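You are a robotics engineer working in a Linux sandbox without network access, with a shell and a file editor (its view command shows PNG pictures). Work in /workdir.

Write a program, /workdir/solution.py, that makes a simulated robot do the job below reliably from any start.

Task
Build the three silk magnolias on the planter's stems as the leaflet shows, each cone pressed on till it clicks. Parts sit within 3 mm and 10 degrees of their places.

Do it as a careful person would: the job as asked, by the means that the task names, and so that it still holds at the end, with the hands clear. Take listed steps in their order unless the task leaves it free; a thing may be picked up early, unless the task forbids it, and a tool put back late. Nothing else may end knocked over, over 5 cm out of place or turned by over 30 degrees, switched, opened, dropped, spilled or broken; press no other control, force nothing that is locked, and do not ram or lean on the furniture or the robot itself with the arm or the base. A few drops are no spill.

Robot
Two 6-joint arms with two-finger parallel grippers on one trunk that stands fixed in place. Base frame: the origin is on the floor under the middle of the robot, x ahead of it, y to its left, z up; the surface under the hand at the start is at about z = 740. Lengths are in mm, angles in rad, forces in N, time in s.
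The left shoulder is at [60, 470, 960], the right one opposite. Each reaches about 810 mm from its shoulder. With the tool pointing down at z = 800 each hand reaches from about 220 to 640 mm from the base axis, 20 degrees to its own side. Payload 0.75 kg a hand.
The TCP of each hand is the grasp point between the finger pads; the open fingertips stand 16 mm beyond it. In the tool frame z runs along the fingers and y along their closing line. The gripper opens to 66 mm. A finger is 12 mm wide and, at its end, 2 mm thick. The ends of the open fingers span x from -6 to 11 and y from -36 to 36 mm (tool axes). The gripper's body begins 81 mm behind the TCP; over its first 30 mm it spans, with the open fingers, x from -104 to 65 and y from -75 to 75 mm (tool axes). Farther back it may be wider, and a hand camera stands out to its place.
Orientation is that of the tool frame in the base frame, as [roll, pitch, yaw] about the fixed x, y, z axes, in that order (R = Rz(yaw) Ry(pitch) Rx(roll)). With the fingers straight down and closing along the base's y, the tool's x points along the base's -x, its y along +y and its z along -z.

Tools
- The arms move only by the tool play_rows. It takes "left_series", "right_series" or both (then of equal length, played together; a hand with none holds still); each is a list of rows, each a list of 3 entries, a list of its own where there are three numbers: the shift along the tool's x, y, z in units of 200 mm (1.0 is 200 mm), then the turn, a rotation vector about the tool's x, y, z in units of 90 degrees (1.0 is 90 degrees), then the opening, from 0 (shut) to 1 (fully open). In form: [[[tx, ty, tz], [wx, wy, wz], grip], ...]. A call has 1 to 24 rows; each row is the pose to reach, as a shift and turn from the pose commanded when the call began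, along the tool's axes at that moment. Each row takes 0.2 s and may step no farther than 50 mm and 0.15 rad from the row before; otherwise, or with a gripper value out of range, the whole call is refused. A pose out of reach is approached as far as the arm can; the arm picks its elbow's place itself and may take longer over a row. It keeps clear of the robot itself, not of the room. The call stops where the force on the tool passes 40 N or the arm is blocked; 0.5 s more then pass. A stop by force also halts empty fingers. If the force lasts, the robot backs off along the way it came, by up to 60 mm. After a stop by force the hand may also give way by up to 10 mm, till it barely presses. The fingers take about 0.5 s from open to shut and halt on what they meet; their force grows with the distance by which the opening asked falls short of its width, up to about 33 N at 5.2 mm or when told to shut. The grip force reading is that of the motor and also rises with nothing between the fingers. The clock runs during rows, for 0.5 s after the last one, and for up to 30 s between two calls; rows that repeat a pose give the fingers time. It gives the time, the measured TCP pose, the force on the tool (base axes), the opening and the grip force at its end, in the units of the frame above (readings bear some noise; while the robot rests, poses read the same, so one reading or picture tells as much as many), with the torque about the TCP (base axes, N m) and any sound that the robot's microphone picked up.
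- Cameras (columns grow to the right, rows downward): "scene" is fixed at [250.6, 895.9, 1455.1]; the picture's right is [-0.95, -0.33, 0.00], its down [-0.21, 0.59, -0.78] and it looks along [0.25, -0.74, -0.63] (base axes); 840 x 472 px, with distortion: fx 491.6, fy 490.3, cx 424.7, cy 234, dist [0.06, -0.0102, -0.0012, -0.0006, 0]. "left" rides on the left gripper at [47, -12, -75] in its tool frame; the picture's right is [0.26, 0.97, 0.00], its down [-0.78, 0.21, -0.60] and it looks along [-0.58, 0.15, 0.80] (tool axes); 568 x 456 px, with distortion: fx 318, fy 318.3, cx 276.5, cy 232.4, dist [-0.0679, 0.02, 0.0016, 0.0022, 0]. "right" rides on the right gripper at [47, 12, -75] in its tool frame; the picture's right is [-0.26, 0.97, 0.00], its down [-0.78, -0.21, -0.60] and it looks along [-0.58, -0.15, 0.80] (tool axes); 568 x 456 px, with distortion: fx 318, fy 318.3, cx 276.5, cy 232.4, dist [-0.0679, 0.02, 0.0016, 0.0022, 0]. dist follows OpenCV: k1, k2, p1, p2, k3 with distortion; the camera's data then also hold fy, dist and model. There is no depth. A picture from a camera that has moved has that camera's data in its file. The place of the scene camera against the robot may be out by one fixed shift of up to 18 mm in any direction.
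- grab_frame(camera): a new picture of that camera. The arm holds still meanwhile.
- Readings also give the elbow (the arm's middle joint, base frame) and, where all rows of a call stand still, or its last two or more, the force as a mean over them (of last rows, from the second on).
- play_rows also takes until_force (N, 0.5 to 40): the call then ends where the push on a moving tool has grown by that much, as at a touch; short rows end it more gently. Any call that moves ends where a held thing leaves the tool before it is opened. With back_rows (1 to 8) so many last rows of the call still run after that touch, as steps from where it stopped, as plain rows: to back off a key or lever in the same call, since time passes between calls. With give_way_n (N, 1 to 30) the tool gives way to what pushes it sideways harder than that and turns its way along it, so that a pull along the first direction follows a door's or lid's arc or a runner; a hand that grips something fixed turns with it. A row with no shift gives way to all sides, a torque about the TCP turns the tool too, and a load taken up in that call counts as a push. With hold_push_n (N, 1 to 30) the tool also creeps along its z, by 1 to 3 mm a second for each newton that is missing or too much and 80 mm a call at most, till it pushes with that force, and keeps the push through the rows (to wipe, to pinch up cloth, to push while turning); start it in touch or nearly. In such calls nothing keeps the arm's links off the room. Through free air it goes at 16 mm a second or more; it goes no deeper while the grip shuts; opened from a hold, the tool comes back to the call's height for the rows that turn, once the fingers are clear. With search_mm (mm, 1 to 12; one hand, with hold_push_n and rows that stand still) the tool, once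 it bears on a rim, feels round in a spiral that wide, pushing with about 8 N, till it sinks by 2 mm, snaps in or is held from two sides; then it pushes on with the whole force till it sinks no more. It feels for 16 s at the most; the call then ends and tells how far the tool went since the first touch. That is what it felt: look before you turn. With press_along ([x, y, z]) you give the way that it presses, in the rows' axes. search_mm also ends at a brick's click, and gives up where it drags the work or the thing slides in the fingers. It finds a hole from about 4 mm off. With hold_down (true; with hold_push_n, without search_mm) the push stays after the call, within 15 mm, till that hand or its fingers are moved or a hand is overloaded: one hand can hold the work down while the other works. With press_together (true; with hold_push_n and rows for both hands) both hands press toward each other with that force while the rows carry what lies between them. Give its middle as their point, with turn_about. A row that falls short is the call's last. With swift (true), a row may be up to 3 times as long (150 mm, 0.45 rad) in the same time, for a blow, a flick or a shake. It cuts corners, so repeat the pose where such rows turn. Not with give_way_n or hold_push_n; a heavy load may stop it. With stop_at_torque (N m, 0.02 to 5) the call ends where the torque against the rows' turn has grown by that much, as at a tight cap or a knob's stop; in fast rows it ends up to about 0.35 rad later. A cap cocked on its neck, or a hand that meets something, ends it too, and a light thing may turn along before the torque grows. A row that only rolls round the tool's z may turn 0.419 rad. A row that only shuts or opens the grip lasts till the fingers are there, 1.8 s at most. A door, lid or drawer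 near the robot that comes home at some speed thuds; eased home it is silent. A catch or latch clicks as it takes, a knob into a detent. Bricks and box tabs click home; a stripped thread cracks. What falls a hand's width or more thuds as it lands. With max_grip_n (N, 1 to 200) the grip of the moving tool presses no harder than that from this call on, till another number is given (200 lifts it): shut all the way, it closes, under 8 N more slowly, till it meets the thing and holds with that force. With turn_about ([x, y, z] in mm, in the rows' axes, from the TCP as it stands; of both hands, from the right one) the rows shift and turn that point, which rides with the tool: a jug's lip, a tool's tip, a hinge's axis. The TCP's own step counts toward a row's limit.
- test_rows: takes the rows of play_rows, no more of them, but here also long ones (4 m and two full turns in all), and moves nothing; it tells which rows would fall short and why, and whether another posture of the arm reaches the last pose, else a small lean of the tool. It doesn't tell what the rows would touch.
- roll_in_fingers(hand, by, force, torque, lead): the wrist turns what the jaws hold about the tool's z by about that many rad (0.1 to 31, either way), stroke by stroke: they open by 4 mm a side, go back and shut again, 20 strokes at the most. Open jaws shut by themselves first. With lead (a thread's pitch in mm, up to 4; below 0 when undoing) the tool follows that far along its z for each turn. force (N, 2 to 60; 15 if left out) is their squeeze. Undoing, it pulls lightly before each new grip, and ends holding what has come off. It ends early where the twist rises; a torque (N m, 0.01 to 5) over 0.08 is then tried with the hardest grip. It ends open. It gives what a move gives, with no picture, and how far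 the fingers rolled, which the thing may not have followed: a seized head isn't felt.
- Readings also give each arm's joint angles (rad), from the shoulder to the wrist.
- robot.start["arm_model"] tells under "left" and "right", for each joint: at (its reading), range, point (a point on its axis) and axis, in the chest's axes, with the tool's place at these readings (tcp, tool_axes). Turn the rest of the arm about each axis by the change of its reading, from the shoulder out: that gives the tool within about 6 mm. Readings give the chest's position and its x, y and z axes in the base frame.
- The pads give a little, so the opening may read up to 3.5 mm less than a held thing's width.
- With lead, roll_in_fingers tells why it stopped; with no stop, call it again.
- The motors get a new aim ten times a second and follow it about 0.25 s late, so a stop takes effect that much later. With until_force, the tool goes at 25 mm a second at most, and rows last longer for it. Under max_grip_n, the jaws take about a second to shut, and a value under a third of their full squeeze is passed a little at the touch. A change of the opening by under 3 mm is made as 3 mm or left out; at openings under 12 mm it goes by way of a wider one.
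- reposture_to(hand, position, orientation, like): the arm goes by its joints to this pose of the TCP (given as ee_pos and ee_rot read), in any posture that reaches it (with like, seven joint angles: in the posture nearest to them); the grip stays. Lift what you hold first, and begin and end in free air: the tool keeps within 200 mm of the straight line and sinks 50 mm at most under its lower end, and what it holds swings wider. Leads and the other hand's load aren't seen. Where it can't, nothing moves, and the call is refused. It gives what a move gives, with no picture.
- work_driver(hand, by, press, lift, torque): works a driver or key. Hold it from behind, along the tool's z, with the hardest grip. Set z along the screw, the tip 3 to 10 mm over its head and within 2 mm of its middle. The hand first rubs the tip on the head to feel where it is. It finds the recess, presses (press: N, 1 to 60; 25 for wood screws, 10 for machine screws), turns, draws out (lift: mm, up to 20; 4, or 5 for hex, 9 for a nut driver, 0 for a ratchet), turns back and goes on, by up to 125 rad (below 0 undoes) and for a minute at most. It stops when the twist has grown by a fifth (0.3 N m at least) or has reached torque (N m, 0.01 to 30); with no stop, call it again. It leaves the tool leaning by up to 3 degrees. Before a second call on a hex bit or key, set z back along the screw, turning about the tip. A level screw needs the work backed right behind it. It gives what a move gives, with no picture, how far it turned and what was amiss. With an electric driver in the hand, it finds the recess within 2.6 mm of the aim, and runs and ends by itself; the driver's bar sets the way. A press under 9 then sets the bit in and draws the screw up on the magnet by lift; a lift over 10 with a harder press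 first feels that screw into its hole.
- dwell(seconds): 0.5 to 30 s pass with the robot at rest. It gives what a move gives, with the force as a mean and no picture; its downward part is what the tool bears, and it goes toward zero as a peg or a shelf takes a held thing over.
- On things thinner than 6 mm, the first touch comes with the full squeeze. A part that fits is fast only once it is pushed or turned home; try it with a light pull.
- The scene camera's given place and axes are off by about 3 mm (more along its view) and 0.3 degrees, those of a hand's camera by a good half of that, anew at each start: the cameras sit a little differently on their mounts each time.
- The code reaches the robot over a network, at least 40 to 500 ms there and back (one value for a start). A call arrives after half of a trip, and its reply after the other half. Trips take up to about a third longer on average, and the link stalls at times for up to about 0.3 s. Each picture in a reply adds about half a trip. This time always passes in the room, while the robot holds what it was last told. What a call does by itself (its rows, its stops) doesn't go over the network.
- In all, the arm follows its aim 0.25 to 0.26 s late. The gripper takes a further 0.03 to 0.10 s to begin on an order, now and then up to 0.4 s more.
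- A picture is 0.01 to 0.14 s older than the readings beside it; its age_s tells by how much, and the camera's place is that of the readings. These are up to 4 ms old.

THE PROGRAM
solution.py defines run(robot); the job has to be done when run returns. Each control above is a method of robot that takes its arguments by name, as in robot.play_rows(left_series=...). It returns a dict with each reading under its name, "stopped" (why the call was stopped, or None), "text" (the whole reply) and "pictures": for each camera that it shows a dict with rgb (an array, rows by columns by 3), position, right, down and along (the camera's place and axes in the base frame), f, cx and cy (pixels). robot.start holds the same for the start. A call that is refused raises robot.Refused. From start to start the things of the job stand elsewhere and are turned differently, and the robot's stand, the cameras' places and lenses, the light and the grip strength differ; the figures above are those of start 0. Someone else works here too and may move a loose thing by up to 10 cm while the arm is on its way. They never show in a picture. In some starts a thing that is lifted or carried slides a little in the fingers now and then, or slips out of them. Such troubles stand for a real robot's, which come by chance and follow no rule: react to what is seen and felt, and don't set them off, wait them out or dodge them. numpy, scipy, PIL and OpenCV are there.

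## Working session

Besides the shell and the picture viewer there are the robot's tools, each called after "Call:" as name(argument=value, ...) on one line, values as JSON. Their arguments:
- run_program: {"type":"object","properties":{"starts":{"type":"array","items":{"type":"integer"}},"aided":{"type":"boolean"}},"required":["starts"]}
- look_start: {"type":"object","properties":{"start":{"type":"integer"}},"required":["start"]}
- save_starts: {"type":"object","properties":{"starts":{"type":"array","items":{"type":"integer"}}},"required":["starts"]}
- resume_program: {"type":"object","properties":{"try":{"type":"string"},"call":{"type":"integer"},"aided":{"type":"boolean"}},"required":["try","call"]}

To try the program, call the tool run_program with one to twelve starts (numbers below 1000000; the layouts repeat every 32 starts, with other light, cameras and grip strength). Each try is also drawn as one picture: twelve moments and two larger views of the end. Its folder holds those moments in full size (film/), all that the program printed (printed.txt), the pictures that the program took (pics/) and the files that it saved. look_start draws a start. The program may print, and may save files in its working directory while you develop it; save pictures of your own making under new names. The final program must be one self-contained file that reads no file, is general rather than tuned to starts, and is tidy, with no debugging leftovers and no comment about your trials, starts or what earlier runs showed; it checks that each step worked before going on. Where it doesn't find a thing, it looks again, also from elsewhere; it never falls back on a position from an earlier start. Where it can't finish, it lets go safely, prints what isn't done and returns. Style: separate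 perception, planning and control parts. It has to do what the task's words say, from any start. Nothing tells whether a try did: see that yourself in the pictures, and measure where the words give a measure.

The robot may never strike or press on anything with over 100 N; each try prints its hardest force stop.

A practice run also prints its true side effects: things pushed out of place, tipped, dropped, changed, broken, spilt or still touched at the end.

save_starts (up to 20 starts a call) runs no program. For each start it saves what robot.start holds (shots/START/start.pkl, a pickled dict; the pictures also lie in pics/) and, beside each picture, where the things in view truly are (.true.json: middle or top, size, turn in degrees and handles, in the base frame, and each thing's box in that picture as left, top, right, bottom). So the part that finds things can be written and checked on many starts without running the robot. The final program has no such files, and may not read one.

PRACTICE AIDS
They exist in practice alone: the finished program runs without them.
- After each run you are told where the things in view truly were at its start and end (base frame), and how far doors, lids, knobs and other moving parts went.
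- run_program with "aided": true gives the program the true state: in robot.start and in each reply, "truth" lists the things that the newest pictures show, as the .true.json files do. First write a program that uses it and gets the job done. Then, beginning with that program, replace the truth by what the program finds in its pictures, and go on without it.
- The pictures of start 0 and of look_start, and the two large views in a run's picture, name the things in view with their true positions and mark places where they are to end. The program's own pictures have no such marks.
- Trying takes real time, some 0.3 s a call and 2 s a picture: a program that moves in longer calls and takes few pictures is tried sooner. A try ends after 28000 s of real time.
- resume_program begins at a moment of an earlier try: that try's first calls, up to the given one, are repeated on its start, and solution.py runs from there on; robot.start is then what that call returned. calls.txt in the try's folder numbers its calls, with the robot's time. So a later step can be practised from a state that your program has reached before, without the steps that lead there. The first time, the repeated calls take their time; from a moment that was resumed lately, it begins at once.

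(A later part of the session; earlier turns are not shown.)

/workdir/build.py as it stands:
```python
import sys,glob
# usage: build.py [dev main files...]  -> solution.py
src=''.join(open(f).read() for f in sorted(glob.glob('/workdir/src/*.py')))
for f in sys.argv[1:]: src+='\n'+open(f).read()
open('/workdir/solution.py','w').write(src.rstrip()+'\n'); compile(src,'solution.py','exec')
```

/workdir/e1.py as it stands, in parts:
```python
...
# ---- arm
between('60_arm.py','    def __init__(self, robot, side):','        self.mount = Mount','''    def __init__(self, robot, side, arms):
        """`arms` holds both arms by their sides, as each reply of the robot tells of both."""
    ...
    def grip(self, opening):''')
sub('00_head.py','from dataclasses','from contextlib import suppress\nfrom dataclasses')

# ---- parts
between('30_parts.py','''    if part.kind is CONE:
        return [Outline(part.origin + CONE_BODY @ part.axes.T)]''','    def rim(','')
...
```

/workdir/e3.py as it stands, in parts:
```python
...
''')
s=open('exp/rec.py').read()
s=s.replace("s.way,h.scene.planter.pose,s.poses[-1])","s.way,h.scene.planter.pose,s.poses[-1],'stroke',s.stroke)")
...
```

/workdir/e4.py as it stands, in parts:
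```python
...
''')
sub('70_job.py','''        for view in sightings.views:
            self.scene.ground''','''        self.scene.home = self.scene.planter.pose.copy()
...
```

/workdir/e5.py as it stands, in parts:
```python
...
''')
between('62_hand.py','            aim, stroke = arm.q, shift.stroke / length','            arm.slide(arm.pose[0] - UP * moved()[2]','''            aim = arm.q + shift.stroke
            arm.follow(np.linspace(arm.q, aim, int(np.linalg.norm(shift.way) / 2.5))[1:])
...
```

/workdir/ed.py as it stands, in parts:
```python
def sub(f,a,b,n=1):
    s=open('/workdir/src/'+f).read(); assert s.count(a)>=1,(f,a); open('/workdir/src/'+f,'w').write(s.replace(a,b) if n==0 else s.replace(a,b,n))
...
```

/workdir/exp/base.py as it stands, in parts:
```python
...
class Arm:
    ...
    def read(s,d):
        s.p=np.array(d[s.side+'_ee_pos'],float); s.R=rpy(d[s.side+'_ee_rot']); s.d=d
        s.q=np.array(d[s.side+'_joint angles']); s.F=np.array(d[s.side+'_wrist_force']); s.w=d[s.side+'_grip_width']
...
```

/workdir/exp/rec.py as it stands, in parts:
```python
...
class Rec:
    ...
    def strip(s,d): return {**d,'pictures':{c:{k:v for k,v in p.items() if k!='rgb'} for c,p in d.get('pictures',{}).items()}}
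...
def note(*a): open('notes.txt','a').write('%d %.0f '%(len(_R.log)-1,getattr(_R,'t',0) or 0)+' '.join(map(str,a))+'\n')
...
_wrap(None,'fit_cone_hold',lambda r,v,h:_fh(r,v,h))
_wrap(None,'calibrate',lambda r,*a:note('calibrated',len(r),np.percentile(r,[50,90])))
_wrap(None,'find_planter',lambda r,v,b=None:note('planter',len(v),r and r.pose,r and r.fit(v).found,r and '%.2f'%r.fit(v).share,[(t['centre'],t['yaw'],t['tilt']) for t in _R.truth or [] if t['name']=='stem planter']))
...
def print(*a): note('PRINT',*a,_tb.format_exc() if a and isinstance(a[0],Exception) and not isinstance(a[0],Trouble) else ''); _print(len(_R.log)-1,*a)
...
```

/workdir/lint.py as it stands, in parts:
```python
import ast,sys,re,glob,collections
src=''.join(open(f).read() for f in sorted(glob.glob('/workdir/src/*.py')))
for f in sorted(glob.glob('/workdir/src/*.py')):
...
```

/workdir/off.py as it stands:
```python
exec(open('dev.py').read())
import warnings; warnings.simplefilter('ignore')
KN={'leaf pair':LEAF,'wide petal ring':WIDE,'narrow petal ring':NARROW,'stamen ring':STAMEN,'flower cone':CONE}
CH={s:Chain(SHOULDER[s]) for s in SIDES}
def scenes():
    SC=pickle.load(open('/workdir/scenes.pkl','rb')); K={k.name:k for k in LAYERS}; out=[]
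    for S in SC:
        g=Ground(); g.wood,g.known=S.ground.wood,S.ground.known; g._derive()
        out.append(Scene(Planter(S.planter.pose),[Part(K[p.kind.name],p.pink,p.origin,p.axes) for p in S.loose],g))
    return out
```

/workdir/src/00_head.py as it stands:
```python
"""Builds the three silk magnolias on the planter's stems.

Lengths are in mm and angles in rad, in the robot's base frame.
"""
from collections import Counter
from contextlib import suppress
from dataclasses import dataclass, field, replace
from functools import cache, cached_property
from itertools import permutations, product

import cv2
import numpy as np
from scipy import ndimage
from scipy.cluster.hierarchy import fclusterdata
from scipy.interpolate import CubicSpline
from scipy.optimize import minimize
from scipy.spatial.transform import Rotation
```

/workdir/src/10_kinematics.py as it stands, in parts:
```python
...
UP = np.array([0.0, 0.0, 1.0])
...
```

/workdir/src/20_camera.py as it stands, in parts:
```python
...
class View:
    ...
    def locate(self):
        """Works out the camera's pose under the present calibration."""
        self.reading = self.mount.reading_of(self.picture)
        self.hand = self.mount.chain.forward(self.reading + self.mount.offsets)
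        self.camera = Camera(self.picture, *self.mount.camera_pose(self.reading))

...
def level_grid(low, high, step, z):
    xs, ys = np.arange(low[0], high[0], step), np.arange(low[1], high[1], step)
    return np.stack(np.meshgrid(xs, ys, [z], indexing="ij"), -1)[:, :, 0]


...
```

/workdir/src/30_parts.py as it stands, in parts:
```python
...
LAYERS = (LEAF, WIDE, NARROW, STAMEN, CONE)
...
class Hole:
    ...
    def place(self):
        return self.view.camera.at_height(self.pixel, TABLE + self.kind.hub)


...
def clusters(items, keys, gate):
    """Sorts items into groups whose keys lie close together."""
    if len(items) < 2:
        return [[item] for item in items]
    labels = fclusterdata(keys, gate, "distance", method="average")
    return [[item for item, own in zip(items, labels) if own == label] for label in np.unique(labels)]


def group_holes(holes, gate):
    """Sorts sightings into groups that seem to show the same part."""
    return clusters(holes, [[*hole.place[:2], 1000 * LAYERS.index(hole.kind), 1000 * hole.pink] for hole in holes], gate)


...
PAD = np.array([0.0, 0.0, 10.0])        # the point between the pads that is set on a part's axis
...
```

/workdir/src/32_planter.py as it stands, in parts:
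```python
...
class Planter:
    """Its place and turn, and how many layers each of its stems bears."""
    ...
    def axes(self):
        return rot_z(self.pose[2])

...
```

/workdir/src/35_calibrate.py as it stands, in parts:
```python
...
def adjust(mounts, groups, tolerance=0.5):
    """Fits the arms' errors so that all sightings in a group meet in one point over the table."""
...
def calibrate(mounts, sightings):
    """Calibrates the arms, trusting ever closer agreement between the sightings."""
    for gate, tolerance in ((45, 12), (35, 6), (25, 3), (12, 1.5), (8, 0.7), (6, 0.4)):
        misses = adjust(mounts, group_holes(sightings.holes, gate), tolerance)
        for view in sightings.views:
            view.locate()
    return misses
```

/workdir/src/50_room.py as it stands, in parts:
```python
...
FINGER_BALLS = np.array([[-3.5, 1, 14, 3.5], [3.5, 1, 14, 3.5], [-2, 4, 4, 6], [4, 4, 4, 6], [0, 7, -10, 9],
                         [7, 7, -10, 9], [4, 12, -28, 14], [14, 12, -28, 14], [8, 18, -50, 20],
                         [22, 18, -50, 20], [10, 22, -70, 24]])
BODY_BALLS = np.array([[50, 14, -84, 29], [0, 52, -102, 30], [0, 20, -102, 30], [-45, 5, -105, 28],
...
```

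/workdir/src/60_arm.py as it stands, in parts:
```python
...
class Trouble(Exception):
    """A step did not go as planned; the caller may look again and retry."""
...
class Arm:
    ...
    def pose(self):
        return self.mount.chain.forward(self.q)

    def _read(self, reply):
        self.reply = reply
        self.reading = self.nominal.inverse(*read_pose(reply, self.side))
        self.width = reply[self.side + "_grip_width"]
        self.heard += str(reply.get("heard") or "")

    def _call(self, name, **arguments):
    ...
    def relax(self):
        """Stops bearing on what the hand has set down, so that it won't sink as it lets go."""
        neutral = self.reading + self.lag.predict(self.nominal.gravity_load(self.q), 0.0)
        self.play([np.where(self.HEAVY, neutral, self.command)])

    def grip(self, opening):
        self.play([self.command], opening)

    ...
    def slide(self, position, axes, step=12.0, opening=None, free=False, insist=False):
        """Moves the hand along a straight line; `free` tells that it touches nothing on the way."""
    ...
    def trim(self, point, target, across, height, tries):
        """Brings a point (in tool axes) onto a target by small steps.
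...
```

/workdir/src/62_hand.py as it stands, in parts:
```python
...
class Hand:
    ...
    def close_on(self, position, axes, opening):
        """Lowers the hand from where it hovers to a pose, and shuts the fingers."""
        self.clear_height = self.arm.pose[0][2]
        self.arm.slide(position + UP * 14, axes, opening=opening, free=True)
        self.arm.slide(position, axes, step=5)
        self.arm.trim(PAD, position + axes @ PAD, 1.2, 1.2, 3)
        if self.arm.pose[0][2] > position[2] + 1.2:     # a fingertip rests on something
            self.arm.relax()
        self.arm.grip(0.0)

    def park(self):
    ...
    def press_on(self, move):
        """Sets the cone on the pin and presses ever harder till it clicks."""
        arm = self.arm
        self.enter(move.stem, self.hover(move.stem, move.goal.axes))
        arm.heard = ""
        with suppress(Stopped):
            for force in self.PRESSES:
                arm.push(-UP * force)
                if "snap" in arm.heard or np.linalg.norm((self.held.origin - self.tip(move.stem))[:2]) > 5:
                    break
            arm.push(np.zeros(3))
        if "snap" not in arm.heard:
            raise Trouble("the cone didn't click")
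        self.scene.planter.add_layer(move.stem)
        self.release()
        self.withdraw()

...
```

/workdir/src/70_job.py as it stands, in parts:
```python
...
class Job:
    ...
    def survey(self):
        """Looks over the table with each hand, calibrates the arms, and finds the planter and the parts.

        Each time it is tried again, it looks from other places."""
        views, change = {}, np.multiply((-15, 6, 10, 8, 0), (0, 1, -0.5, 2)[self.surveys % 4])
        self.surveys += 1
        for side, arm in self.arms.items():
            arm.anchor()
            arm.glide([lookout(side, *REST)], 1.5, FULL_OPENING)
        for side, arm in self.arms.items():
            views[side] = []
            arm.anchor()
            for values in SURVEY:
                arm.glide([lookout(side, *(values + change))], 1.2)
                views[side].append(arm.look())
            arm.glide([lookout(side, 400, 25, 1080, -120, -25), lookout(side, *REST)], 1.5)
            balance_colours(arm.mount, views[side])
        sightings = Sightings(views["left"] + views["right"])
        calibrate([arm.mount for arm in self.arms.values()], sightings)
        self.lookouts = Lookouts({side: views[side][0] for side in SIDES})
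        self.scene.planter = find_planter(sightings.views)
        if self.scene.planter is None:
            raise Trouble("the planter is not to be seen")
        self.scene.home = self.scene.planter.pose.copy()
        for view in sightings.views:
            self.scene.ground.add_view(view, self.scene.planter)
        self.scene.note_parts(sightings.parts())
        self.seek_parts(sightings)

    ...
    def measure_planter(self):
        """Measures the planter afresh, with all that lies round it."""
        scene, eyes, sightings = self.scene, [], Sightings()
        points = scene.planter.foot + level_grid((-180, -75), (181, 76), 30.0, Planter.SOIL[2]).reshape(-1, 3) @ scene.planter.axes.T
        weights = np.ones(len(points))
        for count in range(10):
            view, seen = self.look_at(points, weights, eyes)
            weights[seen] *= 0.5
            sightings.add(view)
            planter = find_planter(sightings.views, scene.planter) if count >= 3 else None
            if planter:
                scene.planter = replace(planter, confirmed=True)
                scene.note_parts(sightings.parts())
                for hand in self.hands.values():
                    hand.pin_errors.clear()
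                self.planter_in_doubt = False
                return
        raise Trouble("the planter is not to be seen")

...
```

```bash
cd /workdir && export OMP_NUM_THREADS=1 OPENBLAS_NUM_THREADS=1 && cp -r src src_run022 && python3 - <<'EOF'
from ed import *
import glob,re
sub('50_room.py','''                         [7, 7, -10, 9], [4, 12, -28, 14], [14, 12, -28, 14], [8, 18, -50, 20],
                         [22, 18, -50, 20], [10, 22, -70, 24]])''',
'''                         [7, 7, -10, 9], [-3, 10, -20, 10], [-1, 14, -32, 14], [14, 12, -28, 14],
                         [1, 20, -52, 20], [22, 18, -50, 20], [10, 22, -70, 24]])''')
sub('62_hand.py','''        self.clear_height = self.arm.pose[0][2]
        self.arm.slide(position + UP * 14, axes, opening=opening, free=True)
        self.arm.slide(position, axes, step=5)
        self.arm.trim(PAD, position + axes @ PAD, 1.2, 1.2, 3)
        if self.arm.pose[0][2] > position[2] + 1.2:     # a fingertip rests on something
            self.arm.relax()
        self.arm.grip(0.0)
''','''        arm = self.arm
        self.clear_height = arm.pose[0][2]
        for rise, step in ((14.0, 12.0), (0.0, 5.0)):
            arm.slide(position + UP * rise, axes, step, opening, free=rise > 0)
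            if arm.pose[0][2] > position[2] + rise + 4 and arm.bearing_force > 10:
                raise Trouble("the hand has met something on its way down")
        arm.trim(PAD, position + axes @ PAD, 1.2, 1.2, 3)
        if arm.pose[0][2] > position[2] + 1.2:      # a fingertip rests on something
            arm.relax()
        arm.grip(0.0)
''')
sub('60_arm.py','''        self.width = reply[self.side + "_grip_width"]
''','''        self.width = reply[self.side + "_grip_width"]
        self.bearing_force = reply[self.side + "_wrist_force"][2]
''')
sub('30_parts.py','''    return clusters(holes, [[*hole.place[:2], 1000 * LAYERS.index(hole.kind), 1000 * hole.pink] for hole in holes], gate)
''','''    keys = [[*hole.place[:2], 1000 * LAYERS.index(hole.kind), 1000 * hole.pink] for hole in holes]
    return clusters(holes, keys, gate)
''')
sub('70_job.py','''        points = scene.planter.foot + level_grid((-180, -75), (181, 76), 30.0, Planter.SOIL[2]).reshape(-1, 3) @ scene.planter.axes.T
        weights = np.ones(len(points))
''','''        points = level_grid((-180, -75), (181, 76), 30.0, Planter.SOIL[2]).reshape(-1, 3)
        points, weights = scene.planter.foot + points @ scene.planter.axes.T, np.ones(len(points))
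''')
sub('70_job.py','''        calibrate([arm.mount for arm in self.arms.values()], sightings)
''','''        if len(sightings.holes) < 20 or calibrate([arm.mount for arm in self.arms.values()], sightings) > 1.0:
            raise Trouble("the pictures don't agree on where the parts lie")
''')
sub('35_calibrate.py','''    """Calibrates the arms, trusting ever closer agreement between the sightings."""
''','''    """Calibrates the arms, trusting ever closer agreement between the sightings; returns the typical
    miss that is left, in pixels."""
    for mount in mounts:
        mount.errors[:] = 0.0
''')
sub('35_calibrate.py','''        misses = adjust(mounts, group_holes(sightings.holes, gate), tolerance)
        for view in sightings.views:
            view.locate()
    return misses
''','''        misses = adjust(mounts, group_holes(sightings.holes, gate), tolerance)
        for view in sightings.views:
            view.locate()
    return np.median(misses)
''')
sub('35_calibrate.py','''    for mount in mounts:
        mount.errors[:] = 0.0
''','')
for f in sorted(glob.glob('src/*.py')):
    s=open(f).read().strip('\n')+'\n'
    open(f,'w').write(s if f.endswith('00_head.py') else '\n\n'+s)
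s=open('exp/rec.py').read().replace("note('calibrated',len(r),np.percentile(r,[50,90]))","note('calibrated',len(a[1].holes),'%.2f'%r)")
open('exp/rec.py','w').write(s)
EOF
python3 lint.py; timeout 570 bash pa.sh; cut -c1-150 o.txt
```

```text
never loaded: ['__init__', '__str__', '_']
undefined: set()
blank runs: [] single before banner []
0 OK 21 SHIFT[l-1 -39,-10,-16] sL> lL1 lR2 lR> lL1 wL0 wL2 wL1 nL1 nR1 nR> nL1 sL0 sR2 sL1 cR3 cR> cL3 cL> cL3 13s
1 OK 19 lR1 lL1 lR> lL1 wL1 wL2 wL1 nR0 nR> nL1 nR> nL2 sR1 sL1 sL1 cR3 cL3 cR> cR3 14s
2 OK 23 sR> SHIFT[r1 -30,35,-15] lL> cR> cL> lR1 lL1 lR1 wL0 wL> wL> wR3 wL1 nR0 nL2 nR1 sR1 sL1 sR1 cR3 cL3 cL> cL3 36s
3 OK 22 SHIFT[l-1 -26,10,11] cL> lR1 lL2 lR4 wL1 wL> wR1 wL> wR2 nR0 nR> nL1 nR1 sR1 sL1 sR1 cR4 cR> cL3 cL> cR3 17s
4 OK 18 sR> lL1 lR3 lL6 wL0 wL> wR2 wL1 nL1 nR2 nR> nL1 sL1 sR2 sL1 cL3 cR3 cR5 19s
5 OK 20 SHIFT[l-1 -74,1,0] lR1 lL1 lR3 wL0 wL1 wL0 nR0 nR> nL2 nR2 sL1 sL2 sR2 cR> cR3 cR> cL4 cL> cL3 21s
6 OK 25 sR> nL> sL> SHIFT[l1 -40,4,16] SHIFT[r-1 -26,-10,-11] cL> cL> lL1 lR1 lR5 wL0 wL1 wL2 nR1 nL1 nR> nL1 sR1 sL1 sL1 cR3 cR> cL3 cL> cL3 151s
7 OK 20 SHIFT[l-1 -19,6,6] cR> lL1 lR> lL1 lR3 wL0 wL1 wL1 nR0 nL1 nR2 sR0 sL1 sL2 cR3 cR> cL3 cR> cR3 22s
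8 OK 19 lL1 lR1 lR> lL1 wL0 wL> wR1 wL1 nR1 nL1 nR> nL1 sL1 sR2 sL2 cR3 cR> cL3 cR5 25s
9 OK 21 sR> lR1 lL1 lR> lR1 wL0 wL> wR1 wL2 nR0 nR> nL1 nR1 sR1 sL3 sR2 cR3 cR> cL3 cL> cL3 24s
10 OK 21 SHIFT[l-1 -15,6,6] sL> sL> lR1 lL1 lR3 wL1 wL> wR1 wR2 nR0 nR> nL1 nR1 sR1 sL1 sL> sR1 cR3 cL4 cR5 18s
11 OK 21 SHIFT[r1 -40,-4,-16] sL> cR> cR> lR1 lL1 lR2 wL0 wL4 wL1 nR0 nL1 nR1 sL1 sL4 sL4 cR3 cR> cL3 cR> cR3 111s
12 OK 22 lR> lR1 lL1 lR2 wL1 wL> wR1 wL> wR1 nR0 nR> nL1 nR1 sR1 sL1 sR1 cL> cL3 cR> cR3 cR> cR3 20s
13 OK 23 SHIFT[l-1 -40,7,16] sL> cL> lL1 lR3 lR> lL1 wL0 wL2 wL1 nL1 nR1 nR> nL1 sL0 sR2 sL1 cL> cL3 cL> cR3 cL> cL3 73s
14 OK 23 SHIFT[r-1 -14,16,-5] SHIFT[r1 -28,-18,-10] sL> lR1 lR2 lL2 wL0 nR> wL> wR1 wL1 nR0 nR1 nR1 sL1 sL> sR1 sL1 cL3 cL> cR4 cL> cL3 72s
15 OK 19 cL> lL1 lR> lL1 lR> lL1 wL0 wL1 wL0 nL1 nL1 nR> nL1 sL1 sL1 sL4 cL3 cL4 cL4 30s
16 OK 22 cL> lL1 lR4 lR> lL1 wL0 wL1 wL0 nR1 nR> nL1 nR> nL1 sL1 sL1 sL1 cL> cL3 cR> cR3 cL> cL3 24s
17 OK 21 lL> cL> cR> lL1 lR1 lR> lL1 wL0 wL3 wL1 nR1 nL1 nR> nL1 sR1 sL1 sL1 cL3 cR3 cL> cL3 20s
18 OK 18 lR1 lL1 lR> lL1 wL1 wL4 wL1 nR0 nR> nL1 nR> nL1 sL1 sR2 sL1 cL3 cL3 cL5 17s
19 OK 22 cL> cL> lL1 lL> lL1 lR5 wL0 wL1 wL1 nR1 nR> nL2 nR> nR2 sL0 sL1 sL1 cL4 cL> cL3 cL> cL3 97s
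20 OK 19 cL> cL> lL1 lR1 lR> lL1 wL0 wL4 wL1 nR0 nL1 nR4 sL0 sR1 sL1 cL3 cL6 cL> cL3 14s
21 OK 23 SHIFT[l-1 -24,29,9] SHIFT[r1 -28,-5,-11] cL> lR0 lL1 SHIFT[r1 -12,15,-6] lL> lL2 wL0 wL1 wL1 nR0 nL2 nR> nL1 sR1 sL1 sL1 cR4 cR> cL3 cR> cR3 
22 OK 17 lR1 lL1 lR4 wL1 wL> wR1 wR2 nR0 nR> nL1 nR2 sR1 sL1 sR2 cR3 cL3 cL3 15s
23 OK 18 SHIFT[r1 -44,14,-15] lL1 lR1 lR4 wL0 wL> wL> wR1 wL1 nR0 nL1 nR2 sR0 sL1 sL2 cR3 cL3 cR5 14s
24 OK 19 SHIFT[r-1 5,-30,0] lR1 lL1 lR2 wL0 wL> wR1 wR4 nR0 nR> nL1 nR1 sR1 sL1 sR3 cL3 cR3 cL> cR3 17s
25 OK 23 sL> sL> cR> cR> lL1 lR1 lR2 wL0 wL> wR1 wL1 nR1 nR1 nR1 sL1 sL> sR1 sL1 cR4 cR> cR3 cR> cR3 18s
26 OK 21 SHIFT[r-1 -53,22,-20] lL> lL1 lR3 lR> lL1 wL0 wL2 wL0 nL1 nR1 nR> nL1 sL1 sR1 sL1 cL3 cL> cL3 cR> cL3 27s
27 OK 20 cL> lL1 lR2 lR> lL1 wL0 wL1 wL1 nL1 nR1 nR> nL1 sL1 sR2 sL4 cL3 cL> cL3 cL> cL3 16s
28 OK 21 SHIFT[r1 -28,-2,-11] sL> cR> cL> lR1 lL1 lR3 wL0 wL1 wL0 nR0 nL4 nR3 sL1 sR1 sL1 cR7 cL> cL3 cR> cR2 21s
29 OK 19 lL1 lR1 lR3 wL0 wL> wL> wR1 wL3 nR0 nL2 nR1 sL1 sR1 sR1 cR4 cR> cL3 cL> cL3 17s
30 OK 21 SHIFT[r-1 -13,-17,-5] sL> lR1 lL1 lR> lR2 wL0 wL> wR1 wL3 nR0 nL2 nR2 sL1 sR1 sL4 cR3 cR> cL3 cL> cL3 18s
31 OK 21 cR> lL1 lR1 lR> lL2 wL0 wL> wR1 wL1 nR1 nR> nL1 nR> nL2 sR1 sL1 sL3 cR3 cL3 cR> cR3 16s
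```

```bash
cd /workdir && ps aux | grep plan_all | grep -v grep | wc -l; ls -la o.txt o1.txt o2.txt; cat o1.txt o2.txt | sort -n | cut -c1-140 > o_new.txt; wc -l o_new.txt; python3 - <<'EOF'
import re
a={l.split()[0]:l.strip() for l in open('/workdir/o_before.txt')}
for f in ('o1.txt','o2.txt'):
    for l in open('/workdir/'+f):
        k=l.split()[0]
        strip=lambda s:re.sub(r'(?<=[LR])\d+','',' '.join(s.split()[:-1]))
        if k in a and strip(l)!=strip(a[k]): print('OLD',a[k][:170]); print('NEW',l.strip()[:170])
EOF
```

```text
0
-rw-r--r-- 1 agent agent 3390 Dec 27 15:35 o.txt
-rw-r--r-- 1 agent agent 1595 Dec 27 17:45 o1.txt
-rw-r--r-- 1 agent agent 1239 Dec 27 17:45 o2.txt
23 o_new.txt
OLD 0 OK 21 SHIFT[l-1 -39,-10,-16] sL> lL1 lR2 lR> lL1 wL0 wL2 wL1 nL1 nR1 nR> nL1 sL0 sR2 sL1 cR3 cR> cL3 cL> cL3 13s
NEW 0 OK 21 moved 42 -16 SHIFT[l-1 -41,-10,-16 e0.89 sw20] sL> lL1 lR2 lR> lL1 wL0 wL2 wL1 nL1 nR1 nR> nL1 sL0 sR2 sL1 cR3 cR> cL3 cL> cL3 29s
OLD 2 OK 23 sR> SHIFT[r1 -30,35,-15] lL> cR> cL> lR1 lL1 lR1 wL0 wL> wL> wR3 wL1 nR0 nL2 nR1 sR1 sL1 sR1 cR3 cL3 cL> cL3 36s
NEW 2 OK 21 moved 47 -15 sR> SHIFT[r1 -30,36,-15 e1.44 sw0] lL> cR> cL> lR1 lL1 lR1 wL0 wL9 wL1 nR0 nL2 nR1 sR1 sL1 sR1 cR3 cL5 cL> cL3 57s
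OLD 4 OK 18 sR> lL1 lR3 lL6 wL0 wL> wR2 wL1 nL1 nR2 nR> nL1 sL1 sR2 sL1 cL3 cR3 cR5 19s
NEW 4 OK 18 moved 0 0 sR> lL1 lR3 lL6 wL0 wL> wR2 wL1 nL1 nR2 nR> nL1 sL1 sR2 sL1 cL3 cR3 cR5 16s
OLD 6 OK 25 sR> nL> sL> SHIFT[l1 -40,4,16] SHIFT[r-1 -26,-10,-11] cL> cL> lL1 lR1 lR5 wL0 wL1 wL2 nR1 nL1 nR> nL1 sR1 sL1 sL1 cR3 cR> cL3 cL> cL3 151s
NEW 6 OK 24 moved 77 7 nL> SHIFT[l1 -41,4,16 e1.55 sw0] sR> sR> SHIFT[l1 0,-25,3 e1.85 sw0] SHIFT[r-1 -28,-14,-12 e1.34 sw0] cL> lL1 lR1 lR3 wL0 wL2 wL1 nR1 nL2 nR5 sR1 sL1 s
OLD 8 OK 19 lL1 lR1 lR> lL1 wL0 wL> wR1 wL1 nR1 nL1 nR> nL1 sL1 sR2 sL2 cR3 cR> cL3 cR5 25s
NEW 8 OK 19 moved 0 0 lL1 lR1 lR> lL1 wL0 wL> wR1 wL1 nR1 nL1 nR> nL1 sL1 sR2 sL2 cR3 cR> cL3 cR5 26s
OLD 10 OK 21 SHIFT[l-1 -15,6,6] sL> sL> lR1 lL1 lR3 wL1 wL> wR1 wR2 nR0 nR> nL1 nR1 sR1 sL1 sL> sR1 cR3 cL4 cR5 18s
NEW 10 OK 20 moved 25 -3 SHIFT[r1 1,25,-3 e1.60 sw0] sL> lR1 lL4 lR4 wL2 wL> wR1 wR3 nR0 nR> nL2 nR2 sR1 sL2 sL> sR1 cR3 cL4 cR5 22s
OLD 12 OK 22 lR> lR1 lL1 lR2 wL1 wL> wR1 wL> wR1 nR0 nR> nL1 nR1 sR1 sL1 sR1 cL> cL3 cR> cR3 cR> cR3 20s
NEW 12 OK 22 moved 0 0 lR> lR1 lL1 lR2 wL1 wL> wR1 wL> wR1 nR0 nR> nL1 nR1 sR1 sL1 sR1 cL> cL3 cR> cR3 cR> cR3 22s
OLD 14 OK 23 SHIFT[r-1 -14,16,-5] SHIFT[r1 -28,-18,-10] sL> lR1 lR2 lL2 wL0 nR> wL> wR1 wL1 nR0 nR1 nR1 sL1 sL> sR1 sL1 cL3 cL> cR4 cL> cL3 72s
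NEW 14 OK 22 moved 40 -19 SHIFT[r-1 -24,10,-3 e1.47 sw0] SHIFT[r1 -1,-42,-16 e1.22 sw0] lR1 lR2 lL7 wL0 wL2 cL> wL> wR4 nR0 nR2 nR1 sL1 sR> sR2 sL2 cL3 cL> cR5 cL> cL2 116s
OLD 16 OK 22 cL> lL1 lR4 lR> lL1 wL0 wL1 wL0 nR1 nR> nL1 nR> nL1 sL1 sL1 sL1 cL> cL3 cR> cR3 cL> cL3 24s
NEW 16 OK 22 moved 0 0 cL> lL1 lR4 lR> lL1 wL0 wL1 wL0 nR1 nR> nL1 nR> nL1 sL1 sL1 sL1 cL> cL3 cR> cR3 cL> cL3 26s
OLD 18 OK 18 lR1 lL1 lR> lL1 wL1 wL4 wL1 nR0 nR> nL1 nR> nL1 sL1 sR2 sL1 cL3 cL3 cL5 17s
NEW 18 OK 18 moved 0 0 lR1 lL1 lR> lL1 wL1 wL4 wL1 nR0 nR> nL1 nR> nL1 sL1 sR2 sL1 cL3 cL3 cL5 24s
OLD 20 OK 19 cL> cL> lL1 lR1 lR> lL1 wL0 wL4 wL1 nR0 nL1 nR4 sL0 sR1 sL1 cL3 cL6 cL> cL3 14s
NEW 20 OK 19 moved 0 0 cL> cL> lL1 lR1 lR> lL1 wL0 wL6 wL1 nR0 nL1 nR4 sL0 sR1 sL1 cL3 cL6 cL> cL3 22s
OLD 22 OK 17 lR1 lL1 lR4 wL1 wL> wR1 wR2 nR0 nR> nL1 nR2 sR1 sL1 sR2 cR3 cL3 cL3 15s
NEW 22 OK 17 moved 0 0 lR1 lL1 lR4 wL1 wL> wR1 wR2 nR0 nR> nL1 nR2 sR1 sL1 sR2 cR3 cL3 cL3 23s
OLD 24 OK 19 SHIFT[r-1 5,-30,0] lR1 lL1 lR2 wL0 wL> wR1 wR4 nR0 nR> nL1 nR1 sR1 sL1 sR3 cL3 cR3 cL> cR3 17s
NEW 24 OK 19 moved 28 0 SHIFT[r-1 5,-28,0 e1.34 sw0] lR1 lL1 lR2 wL0 wL> wR1 wR4 nR0 nR> nL1 nR1 sR1 sL1 sR3 cL3 cR3 cL> cR3 23s
OLD 1 OK 19 lR1 lL1 lR> lL1 wL1 wL2 wL1 nR0 nR> nL1 nR> nL2 sR1 sL1 sL1 cR3 cL3 cR> cR3 14s
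NEW 1 OK 19 moved 0 0 lR1 lL1 lR> lL1 wL1 wL2 wL1 nR0 nR> nL1 nR> nL2 sR1 sL1 sL1 cR3 cL3 cR> cR3 23s
OLD 3 OK 22 SHIFT[l-1 -26,10,11] cL> lR1 lL2 lR4 wL1 wL> wR1 wL> wR2 nR0 nR> nL1 nR1 sR1 sL1 sR1 cR4 cR> cL3 cL> cR3 17s
NEW 3 OK 22 moved 31 12 SHIFT[l-1 -29,11,12 e1.17 sw0] lR1 lL2 lR4 wL1 wL> wL> wR1 wL> wR1 nR0 nR> nL1 nR1 sR1 sL1 sR1 cR4 cR> cL3 cR> cR3 54s
OLD 5 OK 20 SHIFT[l-1 -74,1,0] lR1 lL1 lR3 wL0 wL1 wL0 nR0 nR> nL2 nR2 sL1 sL2 sR2 cR> cR3 cR> cL4 cL> cL3 21s
NEW 5 OK 23 moved 38 13 SHIFT[l-1 -37,-11,4 e1.51 sw0] SHIFT[l1 0,23,9 e1.27 sw0] cL> lR1 lL1 lR4 wL0 wL1 wL0 nR0 nR> nL3 nR> nL1 sL1 sL3 sR4 cR> cR3 cR> cL3 cL> cL3 56s
OLD 7 OK 20 SHIFT[l-1 -19,6,6] cR> lL1 lR> lL1 lR3 wL0 wL1 wL1 nR0 nL1 nR2 sR0 sL1 sL2 cR3 cR> cL3 cR> cR3 22s
NEW 7 OK 20 moved 27 8 SHIFT[l-1 -26,9,8 e1.26 sw0] cR> lL1 lR> lL1 lR3 wL0 wL1 wL1 nR0 nL1 nR2 sR0 sL1 sL2 cR3 cR> cL3 cR> cR3 25s
OLD 9 OK 21 sR> lR1 lL1 lR> lR1 wL0 wL> wR1 wL2 nR0 nR> nL1 nR1 sR1 sL3 sR2 cR3 cR> cL3 cL> cL3 24s
NEW 9 OK 21 moved 0 0 sR> lR1 lL1 lR> lR2 wL0 wL> wR1 wL2 nR0 nR> nL1 nR1 sR1 sL3 sR2 cR3 cR> cL3 cL> cL3 18s
OLD 11 OK 21 SHIFT[r1 -40,-4,-16] sL> cR> cR> lR1 lL1 lR2 wL0 wL4 wL1 nR0 nL1 nR1 sL1 sL4 sL4 cR3 cR> cL3 cR> cR3 111s
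NEW 11 OK 21 moved 31 -12 SHIFT[r1 -31,-2,-12 e1.34 sw0] sL> cR> cR> lR1 lL1 lR2 wL0 wL6 wL1 nR0 nL1 nR1 sL1 sL7 sL3 cR3 cR> cL3 cR> cR3 83s
OLD 13 OK 23 SHIFT[l-1 -40,7,16] sL> cL> lL1 lR3 lR> lL1 wL0 wL2 wL1 nL1 nR1 nR> nL1 sL0 sR2 sL1 cL> cL3 cL> cR3 cL> cL3 73s
NEW 13 OK 23 moved 42 16 SHIFT[l-1 -41,7,16 e1.61 sw0] sL> cL> lL1 lR3 lR> lL1 wL0 wL3 wL1 nL1 nR1 nR> nL1 sL0 sR2 sL1 cL> cL3 cL> cR3 cL> cL3 77s
OLD 15 OK 19 cL> lL1 lR> lL1 lR> lL1 wL0 wL1 wL0 nL1 nL1 nR> nL1 sL1 sL1 sL4 cL3 cL4 cL4 30s
NEW 15 OK 20 moved 0 0 cL> lL1 lR> lL1 lR> lL1 wL0 wL1 wL0 nL1 nL1 nR> nL1 sL1 sL1 sL4 cL3 cL4 cL> cL3 21s
OLD 17 OK 21 lL> cL> cR> lL1 lR1 lR> lL1 wL0 wL3 wL1 nR1 nL1 nR> nL1 sR1 sL1 sL1 cL3 cR3 cL> cL3 20s
NEW 17 OK 21 moved 0 0 lL> cL> cR> lL1 lR1 lR> lL1 wL0 wL3 wL1 nR1 nL1 nR> nL1 sR1 sL1 sL1 cL3 cR3 cL> cL3 23s
OLD 19 OK 22 cL> cL> lL1 lL> lL1 lR5 wL0 wL1 wL1 nR1 nR> nL2 nR> nR2 sL0 sL1 sL1 cL4 cL> cL3 cL> cL3 97s
NEW 19 OK 22 moved 0 0 cL> cL> lL1 lL> lL1 lR5 wL0 wL1 wL1 nR1 nR> nL2 nR> nR2 sL0 sL1 sL1 cL4 cL> cL3 cL> cL3 148s
```

```bash
cd /workdir && export OMP_NUM_THREADS=1 OPENBLAS_NUM_THREADS=1 && (nohup python3 plan_all.py 21 23 25 27 29 31 26 28 30 > o3.txt 2>&1 &) ; python3 build.py exp/rec.py && echo built
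```

```text
built
```

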